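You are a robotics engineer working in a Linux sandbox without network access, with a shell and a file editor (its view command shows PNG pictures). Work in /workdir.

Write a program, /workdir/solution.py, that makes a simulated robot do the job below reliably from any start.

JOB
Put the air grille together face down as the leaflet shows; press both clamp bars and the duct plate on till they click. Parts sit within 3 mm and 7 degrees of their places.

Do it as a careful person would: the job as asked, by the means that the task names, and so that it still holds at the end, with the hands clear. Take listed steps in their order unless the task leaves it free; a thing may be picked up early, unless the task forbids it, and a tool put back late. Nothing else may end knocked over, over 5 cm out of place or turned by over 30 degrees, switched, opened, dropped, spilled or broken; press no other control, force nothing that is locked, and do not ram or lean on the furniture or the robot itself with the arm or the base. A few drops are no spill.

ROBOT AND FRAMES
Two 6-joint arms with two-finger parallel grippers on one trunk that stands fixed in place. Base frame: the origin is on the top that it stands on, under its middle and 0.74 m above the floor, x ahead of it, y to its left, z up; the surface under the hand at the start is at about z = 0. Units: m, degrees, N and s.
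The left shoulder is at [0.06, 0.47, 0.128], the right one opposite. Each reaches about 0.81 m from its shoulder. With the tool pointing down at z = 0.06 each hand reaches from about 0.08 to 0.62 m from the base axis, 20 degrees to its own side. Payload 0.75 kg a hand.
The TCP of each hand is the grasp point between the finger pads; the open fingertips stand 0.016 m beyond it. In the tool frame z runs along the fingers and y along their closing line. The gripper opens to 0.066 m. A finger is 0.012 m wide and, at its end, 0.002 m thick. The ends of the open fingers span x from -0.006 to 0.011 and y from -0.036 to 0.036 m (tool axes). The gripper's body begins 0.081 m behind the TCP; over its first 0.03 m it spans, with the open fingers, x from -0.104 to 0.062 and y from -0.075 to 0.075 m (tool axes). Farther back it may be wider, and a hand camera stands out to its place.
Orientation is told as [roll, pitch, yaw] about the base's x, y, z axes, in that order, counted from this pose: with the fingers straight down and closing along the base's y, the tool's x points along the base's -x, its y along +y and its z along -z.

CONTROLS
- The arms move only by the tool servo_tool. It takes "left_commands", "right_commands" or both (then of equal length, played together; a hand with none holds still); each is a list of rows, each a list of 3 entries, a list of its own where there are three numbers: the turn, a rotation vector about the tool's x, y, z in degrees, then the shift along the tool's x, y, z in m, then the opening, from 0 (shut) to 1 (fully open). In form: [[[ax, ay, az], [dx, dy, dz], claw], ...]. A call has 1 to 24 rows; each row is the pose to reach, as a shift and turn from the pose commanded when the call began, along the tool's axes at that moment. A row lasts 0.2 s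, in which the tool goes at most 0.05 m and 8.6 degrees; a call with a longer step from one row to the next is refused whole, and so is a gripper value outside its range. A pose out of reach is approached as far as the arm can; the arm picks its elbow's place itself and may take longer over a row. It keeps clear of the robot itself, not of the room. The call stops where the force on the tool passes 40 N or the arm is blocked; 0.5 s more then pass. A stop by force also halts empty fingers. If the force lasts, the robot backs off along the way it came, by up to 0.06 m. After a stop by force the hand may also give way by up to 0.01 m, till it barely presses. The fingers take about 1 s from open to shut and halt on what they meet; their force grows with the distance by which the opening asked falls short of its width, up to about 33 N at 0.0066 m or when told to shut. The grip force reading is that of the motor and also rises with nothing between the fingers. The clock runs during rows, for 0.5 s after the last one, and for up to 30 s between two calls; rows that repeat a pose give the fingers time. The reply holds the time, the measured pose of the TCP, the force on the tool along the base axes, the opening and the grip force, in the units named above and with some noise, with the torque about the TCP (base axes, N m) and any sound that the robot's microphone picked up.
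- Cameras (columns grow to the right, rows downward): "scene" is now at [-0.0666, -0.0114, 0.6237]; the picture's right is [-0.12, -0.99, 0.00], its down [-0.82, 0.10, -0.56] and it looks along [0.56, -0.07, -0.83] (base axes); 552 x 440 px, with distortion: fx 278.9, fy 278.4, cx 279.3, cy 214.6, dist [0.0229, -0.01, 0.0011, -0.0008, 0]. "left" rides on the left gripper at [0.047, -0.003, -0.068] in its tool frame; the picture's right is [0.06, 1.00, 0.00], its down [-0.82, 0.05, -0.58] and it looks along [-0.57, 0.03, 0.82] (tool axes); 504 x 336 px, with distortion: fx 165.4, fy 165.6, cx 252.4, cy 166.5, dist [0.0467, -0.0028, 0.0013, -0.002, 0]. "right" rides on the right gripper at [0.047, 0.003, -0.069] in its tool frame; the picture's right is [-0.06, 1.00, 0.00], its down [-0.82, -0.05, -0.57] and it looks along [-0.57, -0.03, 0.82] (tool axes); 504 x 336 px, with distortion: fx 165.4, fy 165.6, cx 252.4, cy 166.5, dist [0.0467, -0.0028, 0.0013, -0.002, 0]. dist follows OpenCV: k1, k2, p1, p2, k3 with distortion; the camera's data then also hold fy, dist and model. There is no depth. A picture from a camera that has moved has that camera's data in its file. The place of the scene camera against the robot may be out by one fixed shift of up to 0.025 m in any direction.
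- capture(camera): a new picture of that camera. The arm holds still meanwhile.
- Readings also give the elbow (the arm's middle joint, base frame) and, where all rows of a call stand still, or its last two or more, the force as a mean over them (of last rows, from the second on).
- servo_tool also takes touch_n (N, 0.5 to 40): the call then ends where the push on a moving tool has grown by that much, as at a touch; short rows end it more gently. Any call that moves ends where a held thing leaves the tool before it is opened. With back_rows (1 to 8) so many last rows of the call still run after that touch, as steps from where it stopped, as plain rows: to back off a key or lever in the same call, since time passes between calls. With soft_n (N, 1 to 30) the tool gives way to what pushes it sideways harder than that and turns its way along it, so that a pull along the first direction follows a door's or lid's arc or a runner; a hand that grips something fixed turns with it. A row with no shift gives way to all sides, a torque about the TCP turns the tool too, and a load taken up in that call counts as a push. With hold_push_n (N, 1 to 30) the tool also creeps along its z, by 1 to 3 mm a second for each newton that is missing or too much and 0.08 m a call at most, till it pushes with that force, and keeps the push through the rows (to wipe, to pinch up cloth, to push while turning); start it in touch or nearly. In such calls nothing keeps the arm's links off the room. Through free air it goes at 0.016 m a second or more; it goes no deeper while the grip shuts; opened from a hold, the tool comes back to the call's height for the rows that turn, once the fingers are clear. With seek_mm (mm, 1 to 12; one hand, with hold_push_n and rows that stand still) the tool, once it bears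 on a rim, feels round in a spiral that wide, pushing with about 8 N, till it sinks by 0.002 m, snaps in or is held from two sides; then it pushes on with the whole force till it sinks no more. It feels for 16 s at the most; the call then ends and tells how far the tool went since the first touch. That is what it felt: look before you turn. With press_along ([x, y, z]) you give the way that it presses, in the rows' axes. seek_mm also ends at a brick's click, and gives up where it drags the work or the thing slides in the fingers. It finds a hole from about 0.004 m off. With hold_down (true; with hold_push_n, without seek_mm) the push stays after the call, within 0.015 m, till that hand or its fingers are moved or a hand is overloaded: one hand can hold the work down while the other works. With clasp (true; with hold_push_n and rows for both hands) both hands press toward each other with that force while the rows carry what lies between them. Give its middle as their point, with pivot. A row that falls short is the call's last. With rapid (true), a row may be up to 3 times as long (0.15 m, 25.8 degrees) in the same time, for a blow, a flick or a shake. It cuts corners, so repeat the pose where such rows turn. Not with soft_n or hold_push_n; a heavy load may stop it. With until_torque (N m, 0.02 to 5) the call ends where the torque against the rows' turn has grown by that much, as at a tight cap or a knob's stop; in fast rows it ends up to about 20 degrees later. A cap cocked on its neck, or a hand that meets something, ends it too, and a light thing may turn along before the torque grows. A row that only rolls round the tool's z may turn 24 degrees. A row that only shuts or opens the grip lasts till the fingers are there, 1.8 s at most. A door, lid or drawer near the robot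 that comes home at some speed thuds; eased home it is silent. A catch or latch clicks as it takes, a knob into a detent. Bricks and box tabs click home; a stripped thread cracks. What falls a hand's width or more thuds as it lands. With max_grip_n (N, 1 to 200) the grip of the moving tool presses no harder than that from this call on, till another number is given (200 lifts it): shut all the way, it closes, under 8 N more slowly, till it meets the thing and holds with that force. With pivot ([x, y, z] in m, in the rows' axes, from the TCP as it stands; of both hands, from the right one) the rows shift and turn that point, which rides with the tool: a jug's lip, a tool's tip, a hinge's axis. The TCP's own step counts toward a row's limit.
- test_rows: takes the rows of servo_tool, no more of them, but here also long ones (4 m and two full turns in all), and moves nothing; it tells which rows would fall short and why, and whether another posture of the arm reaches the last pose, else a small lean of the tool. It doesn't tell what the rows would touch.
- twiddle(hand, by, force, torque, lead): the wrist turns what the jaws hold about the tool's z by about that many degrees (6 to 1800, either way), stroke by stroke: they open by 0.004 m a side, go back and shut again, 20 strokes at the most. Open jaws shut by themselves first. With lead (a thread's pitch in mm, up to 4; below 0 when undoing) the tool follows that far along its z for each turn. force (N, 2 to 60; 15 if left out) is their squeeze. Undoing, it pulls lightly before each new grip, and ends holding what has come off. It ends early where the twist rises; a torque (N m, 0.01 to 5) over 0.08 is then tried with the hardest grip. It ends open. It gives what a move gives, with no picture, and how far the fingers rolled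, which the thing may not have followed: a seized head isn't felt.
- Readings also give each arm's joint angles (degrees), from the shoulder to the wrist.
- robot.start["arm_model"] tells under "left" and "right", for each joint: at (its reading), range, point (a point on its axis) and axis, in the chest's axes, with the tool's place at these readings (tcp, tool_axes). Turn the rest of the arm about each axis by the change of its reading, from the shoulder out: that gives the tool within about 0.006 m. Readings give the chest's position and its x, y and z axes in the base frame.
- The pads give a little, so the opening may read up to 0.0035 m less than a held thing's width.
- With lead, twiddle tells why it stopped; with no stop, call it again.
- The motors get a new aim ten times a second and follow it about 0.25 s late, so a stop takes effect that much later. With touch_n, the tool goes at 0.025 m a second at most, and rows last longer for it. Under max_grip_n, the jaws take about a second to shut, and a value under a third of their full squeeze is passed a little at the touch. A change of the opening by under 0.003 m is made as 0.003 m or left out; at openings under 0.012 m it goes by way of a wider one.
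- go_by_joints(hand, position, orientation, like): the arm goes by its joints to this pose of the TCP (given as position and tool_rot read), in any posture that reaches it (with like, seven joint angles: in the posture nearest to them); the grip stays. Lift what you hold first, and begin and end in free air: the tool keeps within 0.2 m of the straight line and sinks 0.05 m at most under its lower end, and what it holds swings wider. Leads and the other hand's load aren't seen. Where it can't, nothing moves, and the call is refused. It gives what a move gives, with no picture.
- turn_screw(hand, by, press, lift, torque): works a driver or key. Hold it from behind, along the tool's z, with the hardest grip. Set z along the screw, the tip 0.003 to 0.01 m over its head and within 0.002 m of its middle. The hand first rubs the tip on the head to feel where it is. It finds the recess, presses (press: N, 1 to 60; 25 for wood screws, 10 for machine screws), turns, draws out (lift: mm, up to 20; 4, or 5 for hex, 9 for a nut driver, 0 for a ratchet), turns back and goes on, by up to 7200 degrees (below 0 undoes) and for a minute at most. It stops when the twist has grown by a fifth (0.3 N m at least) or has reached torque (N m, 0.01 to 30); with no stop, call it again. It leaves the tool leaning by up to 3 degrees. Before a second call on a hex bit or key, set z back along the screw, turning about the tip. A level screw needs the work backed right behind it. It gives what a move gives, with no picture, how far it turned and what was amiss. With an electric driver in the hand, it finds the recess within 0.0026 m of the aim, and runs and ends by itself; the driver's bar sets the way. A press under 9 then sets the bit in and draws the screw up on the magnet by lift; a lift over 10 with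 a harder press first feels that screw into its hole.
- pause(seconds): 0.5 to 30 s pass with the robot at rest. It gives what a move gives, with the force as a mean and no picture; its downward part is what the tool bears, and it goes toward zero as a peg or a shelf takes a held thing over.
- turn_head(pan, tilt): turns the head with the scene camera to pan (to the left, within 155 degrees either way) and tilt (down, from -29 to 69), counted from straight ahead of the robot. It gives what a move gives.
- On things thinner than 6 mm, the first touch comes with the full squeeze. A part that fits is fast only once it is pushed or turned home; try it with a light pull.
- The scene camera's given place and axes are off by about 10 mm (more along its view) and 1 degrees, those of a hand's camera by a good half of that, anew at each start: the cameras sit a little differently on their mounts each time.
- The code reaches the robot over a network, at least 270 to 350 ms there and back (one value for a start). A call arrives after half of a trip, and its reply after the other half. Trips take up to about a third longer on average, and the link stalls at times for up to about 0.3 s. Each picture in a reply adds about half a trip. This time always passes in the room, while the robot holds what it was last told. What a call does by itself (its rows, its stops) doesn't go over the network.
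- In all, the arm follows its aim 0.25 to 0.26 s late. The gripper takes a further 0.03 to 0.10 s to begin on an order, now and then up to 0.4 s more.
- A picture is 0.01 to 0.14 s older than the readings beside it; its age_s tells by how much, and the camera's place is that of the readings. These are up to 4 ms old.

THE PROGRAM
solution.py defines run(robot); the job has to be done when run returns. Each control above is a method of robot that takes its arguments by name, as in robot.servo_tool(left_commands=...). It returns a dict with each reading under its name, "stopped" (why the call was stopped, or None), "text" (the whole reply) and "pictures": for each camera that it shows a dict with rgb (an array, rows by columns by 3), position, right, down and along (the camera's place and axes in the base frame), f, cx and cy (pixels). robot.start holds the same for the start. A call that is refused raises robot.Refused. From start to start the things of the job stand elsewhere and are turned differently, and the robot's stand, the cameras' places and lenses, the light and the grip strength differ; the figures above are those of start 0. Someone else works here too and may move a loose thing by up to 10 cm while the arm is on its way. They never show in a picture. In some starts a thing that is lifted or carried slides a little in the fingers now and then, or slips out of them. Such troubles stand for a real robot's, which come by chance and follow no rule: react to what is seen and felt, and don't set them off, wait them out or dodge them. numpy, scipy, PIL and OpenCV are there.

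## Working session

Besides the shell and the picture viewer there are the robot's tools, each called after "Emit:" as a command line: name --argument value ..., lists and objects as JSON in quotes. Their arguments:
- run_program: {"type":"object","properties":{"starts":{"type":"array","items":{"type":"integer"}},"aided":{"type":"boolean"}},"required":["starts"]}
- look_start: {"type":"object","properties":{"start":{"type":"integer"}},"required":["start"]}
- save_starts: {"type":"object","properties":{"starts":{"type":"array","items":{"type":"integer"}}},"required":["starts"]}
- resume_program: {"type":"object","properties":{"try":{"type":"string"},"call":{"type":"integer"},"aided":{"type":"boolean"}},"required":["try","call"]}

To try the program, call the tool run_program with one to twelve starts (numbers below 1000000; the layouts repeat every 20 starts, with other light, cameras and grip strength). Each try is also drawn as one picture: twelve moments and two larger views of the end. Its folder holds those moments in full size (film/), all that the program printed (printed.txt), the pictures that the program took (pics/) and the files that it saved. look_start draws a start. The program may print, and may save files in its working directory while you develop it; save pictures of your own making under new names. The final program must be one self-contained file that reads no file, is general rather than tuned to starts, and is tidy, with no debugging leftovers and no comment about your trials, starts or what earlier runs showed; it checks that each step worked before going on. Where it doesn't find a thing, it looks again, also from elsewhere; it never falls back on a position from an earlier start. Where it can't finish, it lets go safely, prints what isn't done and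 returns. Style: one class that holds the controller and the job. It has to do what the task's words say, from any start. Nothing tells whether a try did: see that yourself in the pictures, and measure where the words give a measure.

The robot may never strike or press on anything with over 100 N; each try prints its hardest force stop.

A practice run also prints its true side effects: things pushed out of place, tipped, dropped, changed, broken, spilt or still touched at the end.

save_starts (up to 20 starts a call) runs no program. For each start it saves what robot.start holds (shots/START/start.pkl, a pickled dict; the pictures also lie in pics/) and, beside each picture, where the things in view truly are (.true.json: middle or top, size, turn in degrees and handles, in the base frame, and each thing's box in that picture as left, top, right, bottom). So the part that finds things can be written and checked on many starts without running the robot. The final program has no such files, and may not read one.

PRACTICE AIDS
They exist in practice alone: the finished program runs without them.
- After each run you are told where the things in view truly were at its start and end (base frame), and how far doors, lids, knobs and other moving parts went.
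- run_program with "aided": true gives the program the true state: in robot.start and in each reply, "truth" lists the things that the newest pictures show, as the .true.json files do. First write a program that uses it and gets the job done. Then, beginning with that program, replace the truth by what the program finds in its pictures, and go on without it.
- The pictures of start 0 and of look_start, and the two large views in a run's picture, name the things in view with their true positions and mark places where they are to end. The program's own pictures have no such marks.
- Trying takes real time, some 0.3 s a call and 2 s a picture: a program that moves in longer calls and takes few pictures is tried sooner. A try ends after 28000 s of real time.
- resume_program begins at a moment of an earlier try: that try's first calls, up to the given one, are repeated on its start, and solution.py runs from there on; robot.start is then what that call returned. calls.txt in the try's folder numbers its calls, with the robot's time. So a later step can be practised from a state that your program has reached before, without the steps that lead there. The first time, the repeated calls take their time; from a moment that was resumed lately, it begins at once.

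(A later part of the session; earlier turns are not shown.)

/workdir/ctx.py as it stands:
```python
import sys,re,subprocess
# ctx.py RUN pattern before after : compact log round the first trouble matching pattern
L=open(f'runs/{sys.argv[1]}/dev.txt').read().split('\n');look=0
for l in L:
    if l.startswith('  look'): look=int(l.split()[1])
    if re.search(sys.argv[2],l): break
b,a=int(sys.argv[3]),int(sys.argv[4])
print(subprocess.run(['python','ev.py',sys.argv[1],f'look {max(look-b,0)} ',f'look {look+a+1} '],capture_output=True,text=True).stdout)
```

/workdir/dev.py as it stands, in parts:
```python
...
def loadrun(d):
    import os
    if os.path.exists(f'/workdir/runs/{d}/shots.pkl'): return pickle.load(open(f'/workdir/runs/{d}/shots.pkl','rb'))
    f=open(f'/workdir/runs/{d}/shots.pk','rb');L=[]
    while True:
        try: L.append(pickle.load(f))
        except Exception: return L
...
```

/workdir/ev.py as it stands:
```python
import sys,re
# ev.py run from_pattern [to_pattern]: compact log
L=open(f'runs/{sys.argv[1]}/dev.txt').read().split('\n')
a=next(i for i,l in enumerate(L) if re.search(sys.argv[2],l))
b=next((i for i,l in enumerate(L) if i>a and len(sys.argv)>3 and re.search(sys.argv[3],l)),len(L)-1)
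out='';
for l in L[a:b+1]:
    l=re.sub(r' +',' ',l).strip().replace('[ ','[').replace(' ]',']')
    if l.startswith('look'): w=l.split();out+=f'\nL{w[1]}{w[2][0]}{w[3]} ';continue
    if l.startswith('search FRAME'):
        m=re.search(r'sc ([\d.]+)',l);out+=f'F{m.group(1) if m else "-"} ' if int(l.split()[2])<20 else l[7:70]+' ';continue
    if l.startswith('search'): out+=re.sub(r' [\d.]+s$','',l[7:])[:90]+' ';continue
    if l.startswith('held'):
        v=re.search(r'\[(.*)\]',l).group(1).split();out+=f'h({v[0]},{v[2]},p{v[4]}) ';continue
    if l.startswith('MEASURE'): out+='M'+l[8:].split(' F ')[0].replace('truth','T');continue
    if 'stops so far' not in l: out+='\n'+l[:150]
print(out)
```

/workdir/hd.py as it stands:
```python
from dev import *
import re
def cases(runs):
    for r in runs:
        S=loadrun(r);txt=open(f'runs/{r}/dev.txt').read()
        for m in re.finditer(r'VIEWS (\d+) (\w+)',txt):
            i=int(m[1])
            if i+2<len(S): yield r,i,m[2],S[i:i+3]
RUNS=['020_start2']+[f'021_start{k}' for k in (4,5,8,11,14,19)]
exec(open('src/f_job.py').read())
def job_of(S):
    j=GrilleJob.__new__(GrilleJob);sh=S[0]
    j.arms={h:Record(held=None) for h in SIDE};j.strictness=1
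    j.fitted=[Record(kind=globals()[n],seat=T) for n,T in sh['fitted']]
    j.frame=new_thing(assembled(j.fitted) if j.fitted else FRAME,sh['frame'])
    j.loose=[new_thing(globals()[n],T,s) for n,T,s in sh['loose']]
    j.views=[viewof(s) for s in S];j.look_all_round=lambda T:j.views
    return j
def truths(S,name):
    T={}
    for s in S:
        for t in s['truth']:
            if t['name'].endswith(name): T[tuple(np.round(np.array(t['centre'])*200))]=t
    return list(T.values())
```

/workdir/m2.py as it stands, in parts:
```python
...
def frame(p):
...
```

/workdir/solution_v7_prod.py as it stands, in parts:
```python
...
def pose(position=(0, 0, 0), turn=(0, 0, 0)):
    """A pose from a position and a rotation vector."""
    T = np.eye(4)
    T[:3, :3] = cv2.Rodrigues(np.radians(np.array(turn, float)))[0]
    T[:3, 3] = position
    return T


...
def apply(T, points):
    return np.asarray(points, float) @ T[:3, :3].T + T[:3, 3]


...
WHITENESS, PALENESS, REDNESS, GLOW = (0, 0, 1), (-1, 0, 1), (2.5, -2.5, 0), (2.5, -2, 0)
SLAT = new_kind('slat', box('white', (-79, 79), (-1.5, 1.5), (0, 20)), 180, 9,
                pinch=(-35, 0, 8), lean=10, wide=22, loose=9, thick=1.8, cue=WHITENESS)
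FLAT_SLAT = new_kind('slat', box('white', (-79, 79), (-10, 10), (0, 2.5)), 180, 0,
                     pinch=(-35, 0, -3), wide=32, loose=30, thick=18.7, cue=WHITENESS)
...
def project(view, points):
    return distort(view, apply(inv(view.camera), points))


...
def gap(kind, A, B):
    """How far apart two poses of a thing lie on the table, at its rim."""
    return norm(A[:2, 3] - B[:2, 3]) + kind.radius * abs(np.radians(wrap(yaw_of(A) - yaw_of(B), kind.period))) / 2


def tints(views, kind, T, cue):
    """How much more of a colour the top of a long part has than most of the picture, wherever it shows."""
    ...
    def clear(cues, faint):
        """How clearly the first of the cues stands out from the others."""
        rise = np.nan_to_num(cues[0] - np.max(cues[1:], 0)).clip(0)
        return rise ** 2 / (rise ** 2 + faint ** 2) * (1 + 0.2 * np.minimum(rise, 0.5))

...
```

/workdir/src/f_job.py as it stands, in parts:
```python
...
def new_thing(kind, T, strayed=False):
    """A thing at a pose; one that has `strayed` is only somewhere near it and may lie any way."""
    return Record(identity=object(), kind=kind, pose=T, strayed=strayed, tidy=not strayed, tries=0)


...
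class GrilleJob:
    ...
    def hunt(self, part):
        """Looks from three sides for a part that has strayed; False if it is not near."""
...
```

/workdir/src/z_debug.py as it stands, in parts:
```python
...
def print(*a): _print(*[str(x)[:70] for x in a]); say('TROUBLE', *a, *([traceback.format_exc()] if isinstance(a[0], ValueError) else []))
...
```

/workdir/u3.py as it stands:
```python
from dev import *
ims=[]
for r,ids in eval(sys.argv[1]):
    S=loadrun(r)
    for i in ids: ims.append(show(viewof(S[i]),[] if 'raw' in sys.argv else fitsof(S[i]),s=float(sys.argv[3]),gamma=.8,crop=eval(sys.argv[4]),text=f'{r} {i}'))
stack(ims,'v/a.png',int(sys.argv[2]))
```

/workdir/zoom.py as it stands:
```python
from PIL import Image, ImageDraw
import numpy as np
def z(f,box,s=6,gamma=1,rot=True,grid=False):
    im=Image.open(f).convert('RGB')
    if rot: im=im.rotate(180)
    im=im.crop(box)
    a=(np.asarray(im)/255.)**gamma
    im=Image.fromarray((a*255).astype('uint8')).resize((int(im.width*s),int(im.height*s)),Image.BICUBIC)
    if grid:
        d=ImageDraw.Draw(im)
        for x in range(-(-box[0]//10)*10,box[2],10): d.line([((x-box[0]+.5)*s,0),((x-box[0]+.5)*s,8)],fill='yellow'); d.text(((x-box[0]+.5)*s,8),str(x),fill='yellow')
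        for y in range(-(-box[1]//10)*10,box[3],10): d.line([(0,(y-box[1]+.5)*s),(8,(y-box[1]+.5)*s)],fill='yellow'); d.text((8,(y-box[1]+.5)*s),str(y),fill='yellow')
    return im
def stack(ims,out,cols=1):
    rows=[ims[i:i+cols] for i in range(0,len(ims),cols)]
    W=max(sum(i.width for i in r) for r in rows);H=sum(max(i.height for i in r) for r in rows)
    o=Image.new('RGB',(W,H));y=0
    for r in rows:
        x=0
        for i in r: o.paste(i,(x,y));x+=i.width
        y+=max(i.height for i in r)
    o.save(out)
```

Emit:
run_program --starts '[338,339,326,321,322,327]' --aided true

```text
start 338: the program ran to its end; ended at 1262 s after 558 calls; force stops 0; side effects: none; picture: runs/034_start338/film.png
truly, at the start (base frame, m): grille frame middle [0.329, -0.045, 0.022], turned -98.0 degrees; grille slat middle [0.225, 0.22, 0.019], turned -90.0 degrees; grille slat middle [0.253, 0.22, 0.019], turned -90.0 degrees; grille slat middle [0.281, 0.22, 0.019], turned -90.0 degrees; grille slat middle [0.309, 0.22, 0.019], turned -90.0 degrees; grille slat middle [0.337, 0.22, 0.019], turned -90.0 degrees; grille slat middle [0.365, 0.22, 0.019], turned -90.0 degrees; grille slat middle [0.393, 0.22, 0.019], turned -90.0 degrees; filter cassette middle [0.292, -0.297, 0.021], turned -90.0 degrees; draught shutter middle [0.524, 0.186, 0.028], turned -5.0 degrees; clamp bar middle [0.427, 0.22, 0.014], turned 0.0 degrees; clamp bar middle [0.459, 0.22, 0.014], turned 0.0 degrees; duct plate middle [0.487, -0.297, 0.032], turned -90.0 degrees; grille slat board middle [0.38, 0.22, 0.009], turned -90.0 degrees; grille filter board middle [0.392, -0.297, 0.005], turned -90.0 degrees; air grille leaflet middle [0.677, -0.051, 0.133],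 turned -90.0 degrees
truly, at the end (base frame, m): grille frame middle [0.336, -0.05, 0.022], turned -98.0 degrees; filter cassette middle [0.336, -0.051, 0.046], turned -98.0 degrees; draught shutter middle [0.336, -0.051, 0.079], turned -98.0 degrees; duct plate middle [0.336, -0.05, 0.059], turned -98.0 degrees; grille filter board middle [0.392, -0.297, 0.005], turned -90.0 degrees; grille slat board middle [0.381, 0.219, 0.009], turned -90.0 degrees
stopped in row 5 (left hand): the held thing left the tool; the comman
the left arm fell short
the fingers missed the slat
dropped on purpose
The grille is assembled.

start 339: the program ran to its end; ended at 3253 s after 840 calls; force stops 0; side effects: none; picture: runs/034_start339/film.png
truly, at the start (base frame, m): grille frame middle [0.376, 0.025, 0.022], turned 174.0 degrees; grille slat middle [0.223, 0.3, 0.019], turned -89.0 degrees; grille slat middle [0.251, 0.301, 0.019], turned -89.0 degrees; grille slat middle [0.279, 0.301, 0.019], turned -89.0 degrees; grille slat middle [0.307, 0.301, 0.019], turned -89.0 degrees; grille slat middle [0.335, 0.302, 0.019], turned -89.0 degrees; grille slat middle [0.363, 0.302, 0.019], turned -89.0 degrees; grille slat middle [0.391, 0.303, 0.019], turned -89.0 degrees; filter cassette middle [0.233, -0.239, 0.021], turned 114.0 degrees; draught shutter middle [0.515, 0.305, 0.028], turned -89.0 degrees; clamp bar middle [0.425, 0.303, 0.014], turned 1.0 degrees; clamp bar middle [0.457, 0.304, 0.014], turned 1.0 degrees; duct plate middle [0.49, -0.316, 0.032], turned -110.0 degrees; grille filter board middle [0.39, -0.225, 0.005], turned -90.0 degrees; grille slat board middle [0.378, 0.303, 0.009], turned -89.0 degrees; air grille leaflet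 middle [0.676, 0.02, 0.133], turned -90.0 degrees
truly, at the end (base frame, m): grille frame middle [0.376, 0.023, 0.022], turned 174.0 degrees; grille slat middle [0.37, -0.036, 0.014], turned -6.0 degrees; grille slat middle [0.371, -0.016, 0.014], turned -5.0 degrees; grille slat middle [0.375, 0.004, 0.014], turned -6.0 degrees; grille slat middle [0.376, 0.024, 0.014], turned -6.0 degrees; grille slat middle [0.379, 0.043, 0.014], turned -6.0 degrees; grille slat middle [0.38, 0.063, 0.014], turned -6.0 degrees; grille slat middle [0.397, 0.3, 0.027], turned -89.0 degrees; filter cassette middle [0.233, -0.239, 0.021], turned 114.0 degrees; draught shutter middle [0.515, 0.305, 0.028], turned -89.0 degrees; clamp bar middle [0.425, 0.303, 0.014], turned 1.0 degrees; clamp bar middle [0.457, 0.304, 0.014], turned 1.0 degrees; duct plate middle [0.495, -0.321, 0.03], turned -109.0 degrees; grille slat board middle [0.378, 0.302, 0.009], turned -89.0 degrees; grille filter board middle [0.39, -0.225, 0.005], turned -90.0 degrees
the slat did not go in
the slat did not go in
the fingers missed the slat
the fingers missed the slat
the fingers missed the slat
the slat is not where it was
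the fingers missed the slat
the fingers missed the slat
the fingers missed the slat
no slat is to be found
Not fitted: slat, clamp bar, clamp bar, filter cassette, duct plate, d

start 326: the program ran to its end; ended at 1434 s after 638 calls; force stops 0; side effects: none; picture: runs/034_start326/film.png
truly, at the start (base frame, m): grille frame middle [0.38, -0.033, 0.022], turned -170.0 degrees; grille slat middle [0.22, 0.218, 0.019], turned -88.0 degrees; grille slat middle [0.248, 0.219, 0.019], turned -88.0 degrees; grille slat middle [0.276, 0.22, 0.019], turned -88.0 degrees; grille slat middle [0.304, 0.221, 0.019], turned -88.0 degrees; grille slat middle [0.332, 0.221, 0.019], turned -88.0 degrees; grille slat middle [0.36, 0.222, 0.019], turned -88.0 degrees; grille slat middle [0.388, 0.223, 0.019], turned -88.0 degrees; filter cassette middle [0.227, -0.291, 0.021], turned 175.0 degrees; draught shutter middle [0.56, 0.296, 0.027], turned 132.0 degrees; clamp bar middle [0.422, 0.224, 0.014], turned 2.0 degrees; clamp bar middle [0.454, 0.225, 0.014], turned 2.0 degrees; duct plate middle [0.485, -0.275, 0.032], turned -90.0 degrees; grille slat board middle [0.375, 0.223, 0.009], turned -88.0 degrees; grille filter board middle [0.39, -0.275, 0.005], turned -90.0 degrees; air grille leaflet middle [0.676, -0.03, 0.133], turned -90.0 degrees
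truly, at the end (base frame, m): grille frame middle [0.391, -0.039, 0.022], turned 166.0 degrees; filter cassette middle [0.391, -0.039, 0.046], turned 166.0 degrees; draught shutter middle [0.391, -0.038, 0.079], turned 165.0 degrees; duct plate middle [0.391, -0.039, 0.059], turned -104.0 degrees; grille filter board middle [0.39, -0.275, 0.005], turned -90.0 degrees; grille slat board middle [0.376, 0.223, 0.009], turned -88.0 degrees
stopped in row 6 (left hand): the held thing left the tool; the comman
stopped in row 5 (right hand): the held thing left the tool; the comma
dropped on purpose
The grille is assembled.

start 321: the program ran to its end; ended at 1921 s after 877 calls; force stops 0; side effects: none; picture: runs/034_start321/film.png
truly, at the start (base frame, m): grille frame middle [0.37, 0.02, 0.022], turned 2.0 degrees; grille slat middle [0.219, 0.288, 0.019], turned -95.0 degrees; grille slat middle [0.247, 0.285, 0.019], turned -95.0 degrees; grille slat middle [0.275, 0.283, 0.019], turned -95.0 degrees; grille slat middle [0.303, 0.281, 0.019], turned -95.0 degrees; grille slat middle [0.331, 0.278, 0.019], turned -95.0 degrees; grille slat middle [0.359, 0.276, 0.019], turned -95.0 degrees; grille slat middle [0.386, 0.273, 0.019], turned -95.0 degrees; filter cassette middle [0.25, -0.293, 0.021], turned -179.0 degrees; draught shutter middle [0.522, 0.302, 0.028], turned 2.0 degrees; clamp bar middle [0.42, 0.27, 0.014], turned -5.0 degrees; clamp bar middle [0.468, 0.137, 0.005], turned -95.0 degrees; duct plate middle [0.485, -0.225, 0.032], turned -90.0 degrees; grille filter board middle [0.39, -0.225, 0.005], turned -90.0 degrees; grille slat board middle [0.373, 0.274, 0.009], turned -95.0 degrees; air grille leaflet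 middle [0.676, 0.02, 0.133], turned -90.0 degrees
truly, at the end (base frame, m): grille frame middle [0.285, 0.015, 0.022], turned 4.0 degrees; draught shutter middle [0.286, 0.013, 0.079], turned 4.0 degrees; duct plate middle [0.285, 0.015, 0.059], turned -86.0 degrees; grille slat board middle [0.372, 0.275, 0.009], turned -95.0 degrees; grille filter board middle [0.39, -0.225, 0.005], turned -90.0 degrees
the slat did not go in
stopped in row 7 (left hand): the held thing left the tool; the comman
the fingers missed the slat
the slat cannot be brought over its seat
dropped on purpose
The grille is assembled.

start 322: the program ran to its end; ended at 1068 s after 490 calls; force stops 0; side effects: none; picture: runs/034_start322/film.png
truly, at the start (base frame, m): grille frame middle [0.29, 0.009, 0.022], turned -78.0 degrees; grille slat middle [0.168, 0.27, 0.019], turned -86.0 degrees; grille slat middle [0.196, 0.272, 0.019], turned -86.0 degrees; grille slat middle [0.224, 0.274, 0.019], turned -86.0 degrees; grille slat middle [0.252, 0.276, 0.019], turned -86.0 degrees; grille slat middle [0.28, 0.277, 0.019], turned -86.0 degrees; grille slat middle [0.308, 0.279, 0.019], turned -86.0 degrees; grille slat middle [0.336, 0.281, 0.019], turned -86.0 degrees; filter cassette middle [0.247, -0.25, 0.021], turned -89.0 degrees; draught shutter middle [0.46, 0.288, 0.028], turned -86.0 degrees; clamp bar middle [0.37, 0.283, 0.014], turned 4.0 degrees; clamp bar middle [0.402, 0.285, 0.014], turned 4.0 degrees; duct plate middle [0.442, -0.247, 0.032], turned -89.0 degrees; grille slat board middle [0.323, 0.28, 0.009], turned -86.0 degrees; grille filter board middle [0.347, -0.249, 0.005], turned -89.0 degrees; air grille leaflet middle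 [0.628, 0.002, 0.133], turned -89.0 degrees
truly, at the end (base frame, m): grille frame middle [0.291, 0.008, 0.022], turned -79.0 degrees; draught shutter middle [0.29, 0.009, 0.079], turned -79.0 degrees; duct plate middle [0.291, 0.008, 0.059], turned -79.0 degrees; grille slat board middle [0.322, 0.28, 0.009], turned -86.0 degrees; grille filter board middle [0.347, -0.249, 0.005], turned -89.0 degrees
the slat did not go in
the slat did not go in
dropped on purpose
The grille is assembled.

start 327: the program ran to its end; ended at 3978 s after 1071 calls; force stops 0; side effects: none; picture: runs/034_start327/film.png
truly, at the start (base frame, m): grille frame middle [0.312, 0.051, 0.022], turned -100.0 degrees; grille slat middle [0.225, 0.32, 0.019], turned -90.0 degrees; grille slat middle [0.253, 0.32, 0.019], turned -90.0 degrees; grille slat middle [0.281, 0.32, 0.019], turned -90.0 degrees; grille slat middle [0.309, 0.32, 0.019], turned -90.0 degrees; grille slat middle [0.337, 0.32, 0.019], turned -90.0 degrees; grille slat middle [0.365, 0.32, 0.019], turned -90.0 degrees; grille slat middle [0.393, 0.32, 0.019], turned -90.0 degrees; filter cassette middle [0.269, -0.188, 0.021], turned -100.0 degrees; draught shutter middle [0.571, 0.345, 0.026], turned 129.0 degrees; clamp bar middle [0.427, 0.32, 0.014], turned 0.0 degrees; clamp bar middle [0.459, 0.32, 0.014], turned 0.0 degrees; duct plate middle [0.494, -0.206, 0.032], turned -89.0 degrees; grille slat board middle [0.38, 0.32, 0.009], turned -90.0 degrees; grille filter board middle [0.399, -0.208, 0.005], turned -89.0 degrees; air grille leaflet middle [0.681, 0.042, 0.133], turned -89.0 degrees
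truly, at the end (base frame, m): grille frame middle [0.308, 0.051, 0.022], turned -100.0 degrees; draught shutter middle [0.308, 0.052, 0.079], turned 80.0 degrees; duct plate middle [0.308, 0.051, 0.059], turned -10.0 degrees; grille slat board middle [0.38, 0.32, 0.009], turned -90.0 degrees; grille filter board middle [0.399, -0.208, 0.005], turned -89.0 degrees
stopped in row 5 (right hand): the held thing left the tool; the comma
stopped in row 6 (right hand): the held thing left the tool; the comma
dropped on purpose
no draught shutter is to be found
no draught shutter is to be found
no draught shutter is to be found
no draught shutter is to be found
no draught shutter is to be found
no draught shutter is to be found
no draught shutter is to be found
The grille is assembled.
```

```bash
cd /workdir && python ctx.py 034_start339 "PLAN left SLAT 6" 0 22 | cut -c1-165 | head -78
```

```text
L58l#201 SLAT 12 sc 0.86 d [1.3 -1.1 -2.6 0. -0. -0.2] [0.7] 
PLAN left SLAT 6 lean 10 at [392. 302.4 6.4 0. 0. -88.4] tidy True
L59l#203 SLAT 6 sc 0.84 d [0.1 0.8 1.3 -0. -0.3 0.] [] 
grip left 0 -> 1.8 #205 32.6
L60l#208 F0.79 h(-4.,-5.8,p10.2) M[5.9 -1. 54.5 -0.1 10.3 0.1] T [7.9 -0.9 48.] yaw 1 tilt 6
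L61l#213 F0.73 h(0.1,0.5,p-0.8) M[0.3 0.7 42.8 0.2 -0.6 -0.1] T [1.7 0.5 37.] yaw 1 tilt 4
L62l#215 F0.68 h(0.7,2.5,p-4.) M[-1.9 0.6 34.9 0.1 -3.7 0.1] T [-0.4 1.3 29.] yaw 1 tilt 7
L63l#222 F0.69 h(-0.,-0.2,p0.2) M[0.3 -0. 43.3 -0.1 0.1 -0.] T [-0.3 0.3 37.] yaw 1 tilt 4
L64l#224 F0.67 h(0.,0.,p0.) M[-1. 0.6 31.1 0.2 0.4 -0.1] T [-1.4 1.2 26.] yaw 1 tilt 4
L65l#229 F0.57 h(-0.9,-2.4,p4.) M[0.3 -0.2 6. -0.4 3.3 0.1] T [0.8 -0.6 0.] yaw 1 tilt 0
TROUBLE the slat did not go in
>> free_hands [] {'let_go': False} #229
>> find_frame [] {} #232
L66r#235 FRAME 120 sc 0.87 d [-0.8 1.6 0.9 0.1 -0.2 -0.4] [0.66, 0.63] 5 
L67l#238 F0.76 h(-1.8,0.,p-0.) M[7.8 1.9 60.7 0.5 -0.1 -0.2] T [9.6 1.3 55.] yaw 0 tilt 4
L68l#243 F0.73 h(0.,0.,p0.) M[-0.1 0.4 43.1 0.1 0.1 0.2] T [1.8 -0.5 37.] yaw 1 tilt 3
L69l#245 F0.67 h(0.6,2.2,p-3.5) M[-1.6 -1.9 34.8 -0.1 -3.7 0.] T [0.9 -1.6 29.] yaw 1 tilt 7
L70l#249 F0.70 h(-0.1,-0.3,p0.5) M[0.5 0.1 44.1 -0.2 0.6 0.3] T [0.8 -0.6 39.] yaw 1 tilt 3
L71l#251 F0.67 h(0.,0.,p0.) M[-1.4 1.3 31.5 0.2 0.1 0.3] T [-0.4 1.3 26.] yaw 1 tilt 4
L72l#254 F0.57 h(-0.4,-1.2,p2.) M[0.4 -0.8 6.4 -0.4 1.9 -0.1] T [0.7 0.4 1.] yaw 0 tilt 1
TROUBLE the slat did not go in
>> free_hands [] {'let_go': True} #254
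>> put_back ['left'] {} #257
grip left 9 -> 9.8 #265 0.0
>> find_frame [] {} #266
L73l#268 FRAME 120 sc 0.77 d [-0.7 -0. 0.7 -0.2 -0. -0.2] [0.57, 0.56] 5 
L74l#271 
L75l#273 
L76l#275 F0.66 SLAT 120 sc 0.64 d [-1.4 4.4 17. 13.2 0.4 -0.3] [0.5, 0.5] FLAT_SLAT 120 sc 0.43 d [-5.1 63.9 18.1 13.7 -0.1 -0.4] [0.4, 0.4] 
>> HUNT False SLAT [398.3 299.5 33.5] yaw -88 tilt 2 truth [397. 300. 27.] yaw -89.0 tilt 0
L77s#277 FLAT_SLAT 400 sc 0.65 d [-132.7 259.9 5.3 1.1 -0.9 91.3] [0.57, 0.55] SLAT 400 sc 0.72 d [-150.4 251.5 -4.9 -0.5 0.7 90.7] [0.68, 0.66] 
L78l#279 
L79l#281 
L80l#283 F0.55 SLAT 120 sc 0.44 d [-22.7 -91.3 -7. -13.7 11.6 -89.1] [0.39, 0.35] FLAT_SLAT 120 sc 0.42 d [11.8 6.9 6.2 -7.9 0.9 0.2] [0.4, 0.4] 
>> HUNT False SLAT [217.3 259.9 10.] yaw 91 tilt 0 truth [397. 300. 27.] yaw -89.0 tilt 0
L81l#285 
```

```bash
cd /workdir && grep -n "HUNT True\|PLAN\|grip left 0\|TROUBLE\|search SLAT \(6\|20\) " runs/034_start339/dev.txt | tail -42 | cut -c1-150; grep -n -B6 "fingers missed" runs/034_start339/dev.txt | grep look | cut -c1-60
```

```text
223:PLAN left SLAT 6 lean 10 at [392.  302.4   6.4   0.    0.  -88.4] tidy True
225:   search SLAT 6 sc 0.84 d [ 0.1  0.8  1.3 -0.  -0.3  0. ] [] 0.3s
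226:  grip left 0 -> 1.8 #205 32.6
251:TROUBLE the slat did not go in
280:TROUBLE the slat did not go in
387:>> HUNT True SLAT [ 517.3 -234.1   14.7] yaw -21 tilt 27 truth [370. -36.  14.] yaw -6.0 tilt 0
389:   search SLAT 20 sc 0.48 d [-1.7 -1.   3.6 -0.3 -0.1  1.4] [0.35] 0.2s
390:PLAN right SLAT 6 lean 25 at [ 514.5 -237.2    9.5  -27.3    3.8  -19.6] tidy False
392:   search SLAT 6 sc 0.43 d [-1.2  0.9 -0.7 -0.   0.2  0.3] [0.38] 0.2s
395:TROUBLE the fingers missed the slat
472:>> HUNT True SLAT [ 519.  -232.    12.6] yaw -20 tilt 1 truth [370. -36.  14.] yaw -6.0 tilt 0
474:   search SLAT 20 sc 0.52 d [-1.6 -1.7  5.8 -0.1 -0.1 -0.6] [0.42] 0.2s
475:PLAN right SLAT 6 lean 10 at [ 517.  -233.1    8.4   -0.2   -0.7  -20.3] tidy False
477:   search SLAT 6 sc 0.46 d [ 0.1  1.2  1.6  0.  -0.1  0.6] [] 0.2s
480:TROUBLE the fingers missed the slat
557:>> HUNT True SLAT [ 519.8 -230.6   11.9] yaw -20 tilt 1 truth [370. -36.  14.] yaw -6.0 tilt 0
559:   search SLAT 20 sc 0.51 d [-1.  -1.8  6.5 -0.  -0.1 -0.3] [0.34] 0.2s
560:PLAN right SLAT 6 lean 10 at [ 518.3 -231.9    8.4    0.4   -0.6  -20.3] tidy False
562:   search SLAT 6 sc 0.45 d [-0.1  1.   1.4  0.  -0.   0.4] [] 0.2s
565:TROUBLE the fingers missed the slat
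576:>> HUNT True SLAT [ 517.6 -236.2   16.3] yaw -20 tilt 36 truth [370. -36.  14.] yaw -6.0 tilt 0
578:   search SLAT 20 sc 0.49 d [-2.7 -1.2  1.7 -0.1 -0.2  0.5] [0.46] 0.2s
579:PLAN right SLAT 6 lean 25 at [ 513.1 -240.8   10.2  -35.6    5.5  -19.1] tidy False
581:   search SLAT 6 sc 0.39 d [ 1.4  2.  -0.7  0.   0.   0.1] [] 0.2s
582:TROUBLE the slat is not where it was
659:>> HUNT True SLAT [ 520.5 -231.3   12.5] yaw -20 tilt 1 truth [370. -36.  14.] yaw -6.0 tilt 0
661:   search SLAT 20 sc 0.51 d [-1.5 -0.9  6.  -0.  -0.1 -0.3] [0.4] 0.2s
662:PLAN right SLAT 6 lean 15 at [ 518.9 -231.6    8.6    0.2   -0.8  -20.2] tidy False
664:   search SLAT 6 sc 0.47 d [-0.8  0.8  1.  -0.1  0.1  0.3] [] 0.2s
667:TROUBLE the fingers missed the slat
744:>> HUNT True SLAT [ 520.3 -229.9   12.7] yaw -20 tilt 1 truth [370. -36.  14.] yaw -6.0 tilt 0
746:   search SLAT 20 sc 0.51 d [-0.9 -2.3  6.  -0.1 -0.1 -0.5] [0.41] 0.2s
747:PLAN right SLAT 6 lean 15 at [ 518.7 -231.7    8.7    0.3   -0.6  -20.5] tidy False
749:   search SLAT 6 sc 0.39 d [-0.6 -0.9  0.3 -0.2 -0.1  0.4] [] 0.2s
752:TROUBLE the fingers missed the slat
763:>> HUNT True SLAT [ 520.2 -235.6   17.6] yaw -20 tilt 31 truth [370. -36.  14.] yaw -6.0 tilt 0
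765:   search SLAT 20 sc 0.49 d [-1.1  1.5  1.  -0.1 -0.2  1. ] [0.44] 0.2s
766:PLAN right SLAT 6 lean 25 at [ 518.  -238.4    9.1  -30.9    5.6  -18.5] tidy False
768:   search SLAT 6 sc 0.49 d [ 0.8 -0.3 -1.2 -0.1 -0.4  0.1] [] 0.2s
771:TROUBLE the fingers missed the slat
877:TROUBLE no slat is to be found
879:TROUBLE Not fitted: slat, clamp bar, clamp bar, filter cassette, duct plate, draught shutter
391-  look 118 right #363 t=1085.2 real=1042
476-  look 152 right #445 t=1459.0 real=1364
561-  look 186 right #527 t=1839.8 real=1668
663-  look 226 right #627 t=2278.9 real=2006
748-  look 260 right #708 t=2658.6 real=2314
767-  look 266 right #733 t=2734.2 real=2363
```

```bash
cd /workdir && cat dev.py | cut -c1-200 | head -60; ls h*.py; echo; cat h3.py | cut -c1-220 | head -40
```

```text
import glob,json,pickle,time,sys
exec(''.join(open(f).read() for f in sorted(glob.glob('/workdir/src/[a-e]_*.py'))))
from PIL import Image,ImageDraw
from zoom import stack
np.set_printoptions(precision=2,suppress=True,linewidth=200)
def loadv(f):
    d=json.load(open(f.replace('.png','.json')));d['rgb']=np.array(Image.open(f).convert('RGB'));v=make_view(d);v.raw=d['rgb'];v.name=f;return v
def darkmask(v):
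    g=cv2.GaussianBlur(v.raw.astype('f4').max(2),(0,0),1);m=(g<42).astype('u1');m[:135]=0
    m=cv2.morphologyEx(m,cv2.MORPH_OPEN,np.ones((7,7),'u1'))
    n,l=cv2.connectedComponents(m);keep=set(l[-5:,:].ravel())|set(l[200:,:3].ravel())|set(l[200:,-3:].ravel());keep.discard(0)
    v.hidden=cv2.dilate(np.isin(l,list(keep)).astype('u1'),np.ones((9,9),'u1'))>0
    return v
def show(v,fits,s=2,gamma=.7,crop=None,text=None,mask=False):
    """fits: (shape, pose[, colour])"""
    raw=v.raw.astype('f4')
    if mask: raw=raw+v.hidden[...,None]*np.array([0,0,70])+v.explained.any(0)[...,None]*np.array([0,50,0])
    im=cv2.resize(((raw.clip(0,255)/255.)**gamma*255).astype('u1'),None,fx=s,fy=s,interpolation=cv2.INTER_CUBIC)
    for sh,T,*c in fits:
        e=outline(v,sh,T)
        for u in e.pixels: cv2.circle(im,(int((u[0]+.5)*s),int((u[1]+.5)*s)),1 if s>2 else 0,c[0] if c else (0,255,0),-1)
    if crop is not None: im=im[int(crop[1]*s):int(crop[3]*s),int(crop[0]*s):int(crop[2]*s)]
    im=Image.fromarray(im)
    if text: ImageDraw.Draw(im).text((2,2),text,fill=(255,255,0))
    return im
def plot(series,title='',w=310,h=230,yr=None):
    im=Image.new('RGB',(w,h),'white');d=ImageDraw.Draw(im);P=np.array([(x,y) for x,y,*_ in series],float)
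    lo,hi=P.min(0)-1e-6,P.max(0)+1e-6
    if yr: lo[1],hi[1]=yr
    f=lambda x,y:(32+(x-lo[0])/(hi[0]-lo[0])*(w-40),h-16-(y-lo[1])/(hi[1]-lo[1])*(h-30))
    for k in np.linspace(0,1,5):
        y=lo[1]+k*(hi[1]-lo[1]);d.line([f(lo[0],y),f(hi[0],y)],fill=(220,220,220));d.text((0,f(0,y)[1]-5),'%.2f'%y,fill='black')
        x=lo[0]+k*(hi[0]-lo[0]);d.text((f(x,0)[0]-12,h-12),'%.0f'%x,fill='black')
    for x,y,c,*r in series:
        u,v=f(x,y);d.ellipse([u-2,v-2,u+2,v+2],fill=c if not r or r[0] else None,outline=c)
    d.text((60,0),title,fill='black');return im
def loadrun(d):
    import os
    if os.path.exists(f'/workdir/runs/{d}/shots.pkl'): return pickle.load(open(f'/workdir/runs/{d}/shots.pkl','rb'))
    f=open(f'/workdir/runs/{d}/shots.pk','rb');L=[]
    while True:
        try: L.append(pickle.load(f))
        except Exception: return L
def viewof(sh):
    v=make_view(sh['pic']);v.raw=sh['pic']['rgb'];v.camera=sh['camera'].copy()
    if sh['cam']!='scene': hide_fingers(v,sh['tools'][sh['cam']],sh['widths'][sh['cam']]+1)
    return v
def fitsof(sh):
    return [(globals()[n].shape,T) for n,T,sc,a in sh['fits']]
def tilt_of(T): return np.degrees(np.arccos(np.clip(T[2, 2], -1, 1)))
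h0.py
h1.py
h2.py
h3.py
hd.py

from hd import *
import multiprocessing as mp
_s=search;LAST=[]
def search(*a,**k):
    f=_s(*a,**k);LAST.append((a[1],f));return f
import hd;hd.search=search
def one(c):
    r,i,k,S=c;j=job_of(S);p=j.loose[0];LAST.clear();j.hunt(p);out=[]
    for kk,fs in LAST[1:]:
        for f in fs[:4]:
            if f.score<.38: continue
            cc=apply(f.pose,(0,0,kk.top/2));t=min(truths(S,kk.name),key=lambda t:norm(np.array(t['centre'])*1000-cc));e=inv(f.pose)[:3,:3]@(np.array(t['centre'])*1000-cc)
            s=sweep(j.views,kk.shape,f.pose,np.outer((0,-40,40),f.pose[:3,0]),2)
            tint=[]
            for v in j.views:
                u,w=np.clip(project(v,apply(f.pose,[(x,0,kk.top) for x in range(-70,71,10)])).round(),0,v.size-1).astype(int).T
                L=np.log(v.rgb+20);ok=~v.hidden[w,u]
                if ok.sum()>3: tint.append(np.median(L[w,u][ok],0)-np.median(L[::4,::4][~v.hidden[::4,::4]],0))
            tint=np.median(tint,0) if tint else np.zeros(3)
            out.append((norm(e[1:])<9,abs(e[0])<10,f.score,s[1:].max()/s[0],tint[2],tint[2]-tint[0],f'{r[4:]} {i}'))
    return out
C=[c for c in cases(RUNS) if c[2]=='SLAT']
R=sum(mp.Pool(2).map(one,C,1),[])
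for name,sel in (('true',lambda o:o[0] and o[1]),('slid',lambda o:o[0] and not o[1]),('false',lambda o:not o[0])):
    L=sorted([o for o in R if sel(o)],key=lambda o:-o[2]);print(name,len(L))
    print(' | '.join(f'{o[2]:.2f} r{o[3]:.2f} b{o[4]:.2f} c{o[5]:.2f}' for o in L[:26]))
```

```bash
cd /workdir && python u3.py "[('034_start339',[74,75,76])]" 3 1.3 None
```

```text
(no output)
```

View /workdir/v/a.png

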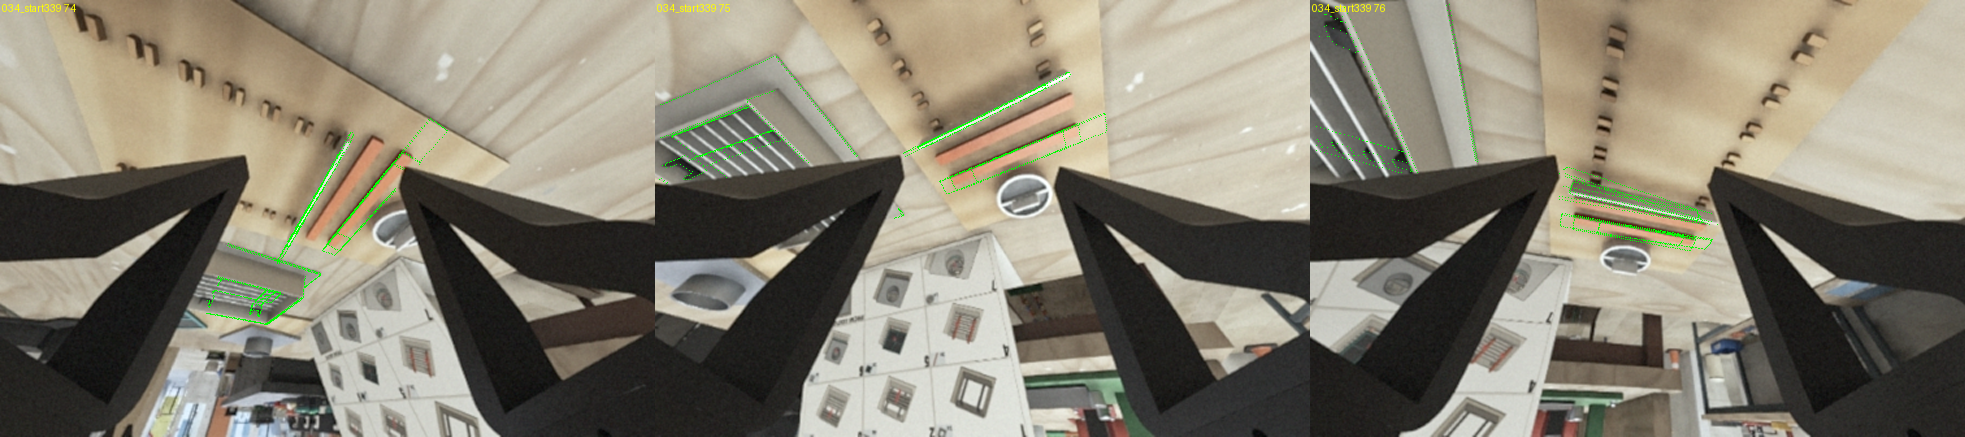

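```bash
cd /workdir && cat hd.py | cut -c1-240 | head -30; nproc; grep -c "HUNT.*SLAT" runs/0[2-3]*/dev.txt | grep -v ":0" | tr '\n' ' ' | sed 's#runs/##g; s#/dev.txt##g'
```

```text
from dev import *
import re
def cases(runs):
    for r in runs:
        S=loadrun(r);txt=open(f'runs/{r}/dev.txt').read()
        for m in re.finditer(r'VIEWS (\d+) (\w+)',txt):
            i=int(m[1])
            if i+2<len(S): yield r,i,m[2],S[i:i+3]
RUNS=['020_start2']+[f'021_start{k}' for k in (4,5,8,11,14,19)]
exec(open('src/f_job.py').read())
def job_of(S):
    j=GrilleJob.__new__(GrilleJob);sh=S[0]
    j.arms={h:Record(held=None) for h in SIDE};j.strictness=1
    j.fitted=[Record(kind=globals()[n],seat=T) for n,T in sh['fitted']]
    j.frame=new_thing(assembled(j.fitted) if j.fitted else FRAME,sh['frame'])
    j.loose=[new_thing(globals()[n],T,s) for n,T,s in sh['loose']]
    j.views=[viewof(s) for s in S];j.look_all_round=lambda T:j.views
    return j
def truths(S,name):
    T={}
    for s in S:
        for t in s['truth']:
            if t['name'].endswith(name): T[tuple(np.round(np.array(t['centre'])*200))]=t
    return list(T.values())
2
023_start44:1 023_start45:1 024_start54:1 025_start60:3 025_start62:7 025_start63:2 025_start64:4 025_start65:6 025_start68:2 027_start120:2 027_start127:1 030_start210:1 030_start216:1 033_start319:1 034_start321:2 034_start338:3 034_start339:70 
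```

```bash
cd /workdir && cat > h4.py <<'E'
from hd import *
import multiprocessing as mp, hd
# all recorded slat hunts -> candidate fits with truth (h4.pkl)
_s=search;LAST=[]
def search(*a,**k):
    f=_s(*a,**k);LAST.append((a[1],f));return f
hd.search=search
def hunts(r):
    last=None;out=[]
    for l in open(f'runs/{r}/dev.txt'):
        m=re.match(r'  look (\d+)',l)
        if m: last=int(m[1])
        if re.match(r'>> HUNT \w+ (FLAT_)?SLAT',l): out.append(last-2)
    return out
def one(c):
    r,i=c;S=loadrun(r)[i:i+3];j=job_of(S)
    ar=[a for n,T,sc,a in S[2]['fits'] if n=='SLAT']
    p=new_thing(SLAT,ar[0]) if ar else j.loose[0]
    LAST.clear();j.hunt(p);out=[]
    seated=[j.frame.pose@o.seat for o in j.fitted]
    for kk,fs in LAST[1:]:
        for f in fs[:4]:
            if f.score<.42 or not all(gap(kk,f.pose,T)>10 or f.pose[2,3]>T[2,3]+8 for T in seated): continue
            cc=apply(f.pose,(0,0,kk.top/2));L=truths(S,kk.name)
            e=min([inv(f.pose)[:3,:3]@(np.array(t['centre'])*1000-cc) for t in L],key=norm,default=np.ones(3)*999)
            prof=[]
            for v in j.views:
                P=project(v,apply(f.pose,[(x,0,kk.top) for x in range(-70,71,10)]));d=P[-1]-P[0];n=d[::-1]*(-1,1)/norm(d)
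                G=np.float32(P[:,None]+np.arange(-4,4.1,.5)[:,None]*n);Lg=np.where(v.hidden[...,None],np.nan,np.log(v.rgb+20)).astype('f4')
                prof.append(cv2.remap(Lg,G,None,cv2.INTER_LINEAR,borderValue=(np.nan,)*3)-np.nanmedian(Lg[::4,::4],(0,1)))
            out.append(dict(run=r,i=i,flat=kk is FLAT_SLAT,score=f.score,e=e,old=tints(j.views,kk,f.pose,PALENESS),prof=np.array(prof),at=cc))
    return out
if __name__=='__main__':
    C=[(r,i) for r in '023_start44 023_start45 024_start54 025_start60 025_start62 025_start63 025_start64 025_start65 025_start68 027_start120 030_start210 030_start216 033_start319 034_start321 034_start338'.split() for i in hunts(r)]
    C+=[('034_start339',i) for i in hunts('034_start339')[:11]]+[(r,i) for r,i,k,S in cases(RUNS) if k=='SLAT']
    print(len(C));R=sum(mp.Pool(2).map(one,C,1),[]);pickle.dump(R,open('h4.pkl','wb'));print(len(R))
E
OMP_NUM_THREADS=1 OPENBLAS_NUM_THREADS=1 timeout 1500 python h4.py 2>&1 | tail -5
```

```text
Still running in the background as job /tmp/bash_jobs.1000/f448c841a72d (pid 10929).
```

```bash
cd /workdir && for r in 338 321 322; do echo == $r; grep "INJECT\|TROUBLE\|MEASURE\|HUNT\|DROP" runs/034_start$r/dev.txt | grep -B7 "TROUBLE the slat did\|cannot be" | sed 's/ F \[.*//; s/  */ /g' | cut -c1-110 | head -26; done; echo == 327; grep -A400 "DROP over" runs/034_start327/dev.txt | grep "DROP\|HUNT\|search SHUTTER" | sed 's/  */ /g' | cut -c1-140 | head -8
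```

```text
== 338
== 321
 MEASURE [-0.2 0.3 0. -0.4 0.4 -0. ] truth [ 0. -0. 0.] yaw 0 tilt 0
 MEASURE [-12.3 -1.4 57.6 -0.5 0. 0.3] truth [-12.1 -1.4 58. ] yaw 0 tilt 1
INJECT true offset away from camera 3.5
 MEASURE [-0.4 0. 43.3 -0.2 0.7 -0.2] truth [-4. 0.2 43. ] yaw -1 tilt 1
 MEASURE [ 0.4 1. 34.3 -0. 0. -0.3] truth [-4. 1.2 37. ] yaw -1 tilt 2
 MEASURE [ 0.1 0.4 29.9 -0.1 1.2 -0.2] truth [-4. 0.2 33. ] yaw -1 tilt 5
 MEASURE [-2.5 0.6 18. 0.4 18.4 -0.3] truth [-4. 0.2 18. ] yaw -1 tilt 16
TROUBLE the slat did not go in
--
 MEASURE [-0.6 -0.1 37.5 -0.2 -5. -0.1] truth [10.1 -0.4 35. ] yaw 0 tilt 175
 MEASURE [ 0.1 0.1 42.9 -0.1 -0.1 -0. ] truth [10.1 -0.4 39. ] yaw 0 tilt 180
 MEASURE [-0.7 -0.4 39.2 0.1 -2.9 -0.2] truth [ 8.1 -0.3 36. ] yaw 0 tilt 177
 MEASURE [-0.6 -1.1 40.3 -0.6 -3.2 0. ] truth [ 6.1 -1.2 38. ] yaw 0 tilt 176
 MEASURE [ 3.6 1.4 54.3 0.1 -6.5 -0.1] truth [ 8.3 2.7 62. ] yaw 0 tilt 172
 MEASURE [ -6.9 -11.8 33.6 -0.2 -1.3 0.2] truth [ -0.5 -11.9 31. ] yaw 0 tilt 178
 MEASURE [ -7.8 -22.6 34.1 -1.3 0.4 -0.7] truth [ -1.1 -22.9 32. ] yaw 0 tilt 179
TROUBLE the slat cannot be brought over its seat
== 322
 MEASURE [ 9.6 -0.4 58.6 -0.3 1.1 -0.4] truth [10.9 -0.7 57. ] yaw 0 tilt 0
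INJECT true offset away from camera 3.5
 MEASURE [-0.5 -0.5 42.9 -0.1 -1.3 -0.2] truth [ 3.8 -0.4 40. ] yaw 0 tilt 1
 MEASURE [ 0.9 1. 31.9 -0. 6.3 0.2] truth [ 7.1 1. 36. ] yaw 0 tilt 3
 MEASURE [ 0.6 -0.7 42.1 -0.1 0.8 -0. ] truth [ 6.8 -0.9 47. ] yaw 0 tilt 10
 MEASURE [-0.5 -0.9 31.7 -0.2 0.2 -0.3] truth [ 5.8 -0.7 37. ] yaw 0 tilt 10
 MEASURE [ 2.8 0.4 11.7 0.3 -3. -0. ] truth [ 8.1 0.8 19. ] yaw 0 tilt 16
TROUBLE the slat did not go in
--
 MEASURE [-0.7 0.9 43.1 -0. 0.3 0.3] truth [-1.2 1. 42. ] yaw 0 tilt 0
 MEASURE [-0.2 -0.6 31.8 -0.1 0.6 0.1] truth [-1.4 0. 30. ] yaw 0 tilt 0
 MEASURE [ 0.2 -0.5 1.4 -0.1 -0.2 -0. ] truth [-1.4 0. 0. ] yaw 0 tilt 0
 MEASURE [ 9.5 -3.4 56.6 -0.5 2.4 -0.1] truth [11.1 -3.1 55. ] yaw 0 tilt 2
 MEASURE [ 0.5 -0.3 43.4 0.1 -0.2 -0.3] truth [ 1.4 -0.2 41. ] yaw 0 tilt 0
 MEASURE [-0.5 0.5 32.6 0.2 -0.3 -0. ] truth [ 0.7 1. 33. ] yaw 0 tilt 4
 MEASURE [ 0.2 0.1 7.3 0.1 -6. 0. ] truth [-0.5 0.2 6. ] yaw 1 tilt 6
TROUBLE the slat did not go in
== 327
DROP over collar 2
 search SHUTTER 120 sc 0.34 d [ 6. -6.4 69.2 32.1 14. -18.7] [0.18, 0.16] 15.1s
>> HUNT False SHUTTER [329.1 54.8 108.3] yaw -99 tilt 0 truth [311. 45. 82.] yaw 78.0 tilt 39
 search SHUTTER 400 sc 0.29 d [-342.7 -16. 8.5 0.3 -0.3 28. ] [0.29, 0.25] 2.4s
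 search SHUTTER 120 sc 0.19 d [ -62.2 -114. 82.8 -4.6 -1.4 -32.9] [0.19, 0.18] 11.9s
>> HUNT False SHUTTER [644.6 -96.5 28. ] yaw 62 tilt 0 truth [311. 45. 82.] yaw 78.0 tilt 39
 search SHUTTER 120 sc 0.19 d [-95.2 -34.6 51.7 -10.4 -0.7 -2.8] [0.18, 0.18] 12.2s
>> HUNT False SHUTTER [683.6 -98.4 28. ] yaw -78 tilt 0 truth [311. 45. 82.] yaw 78.0 tilt 39
```

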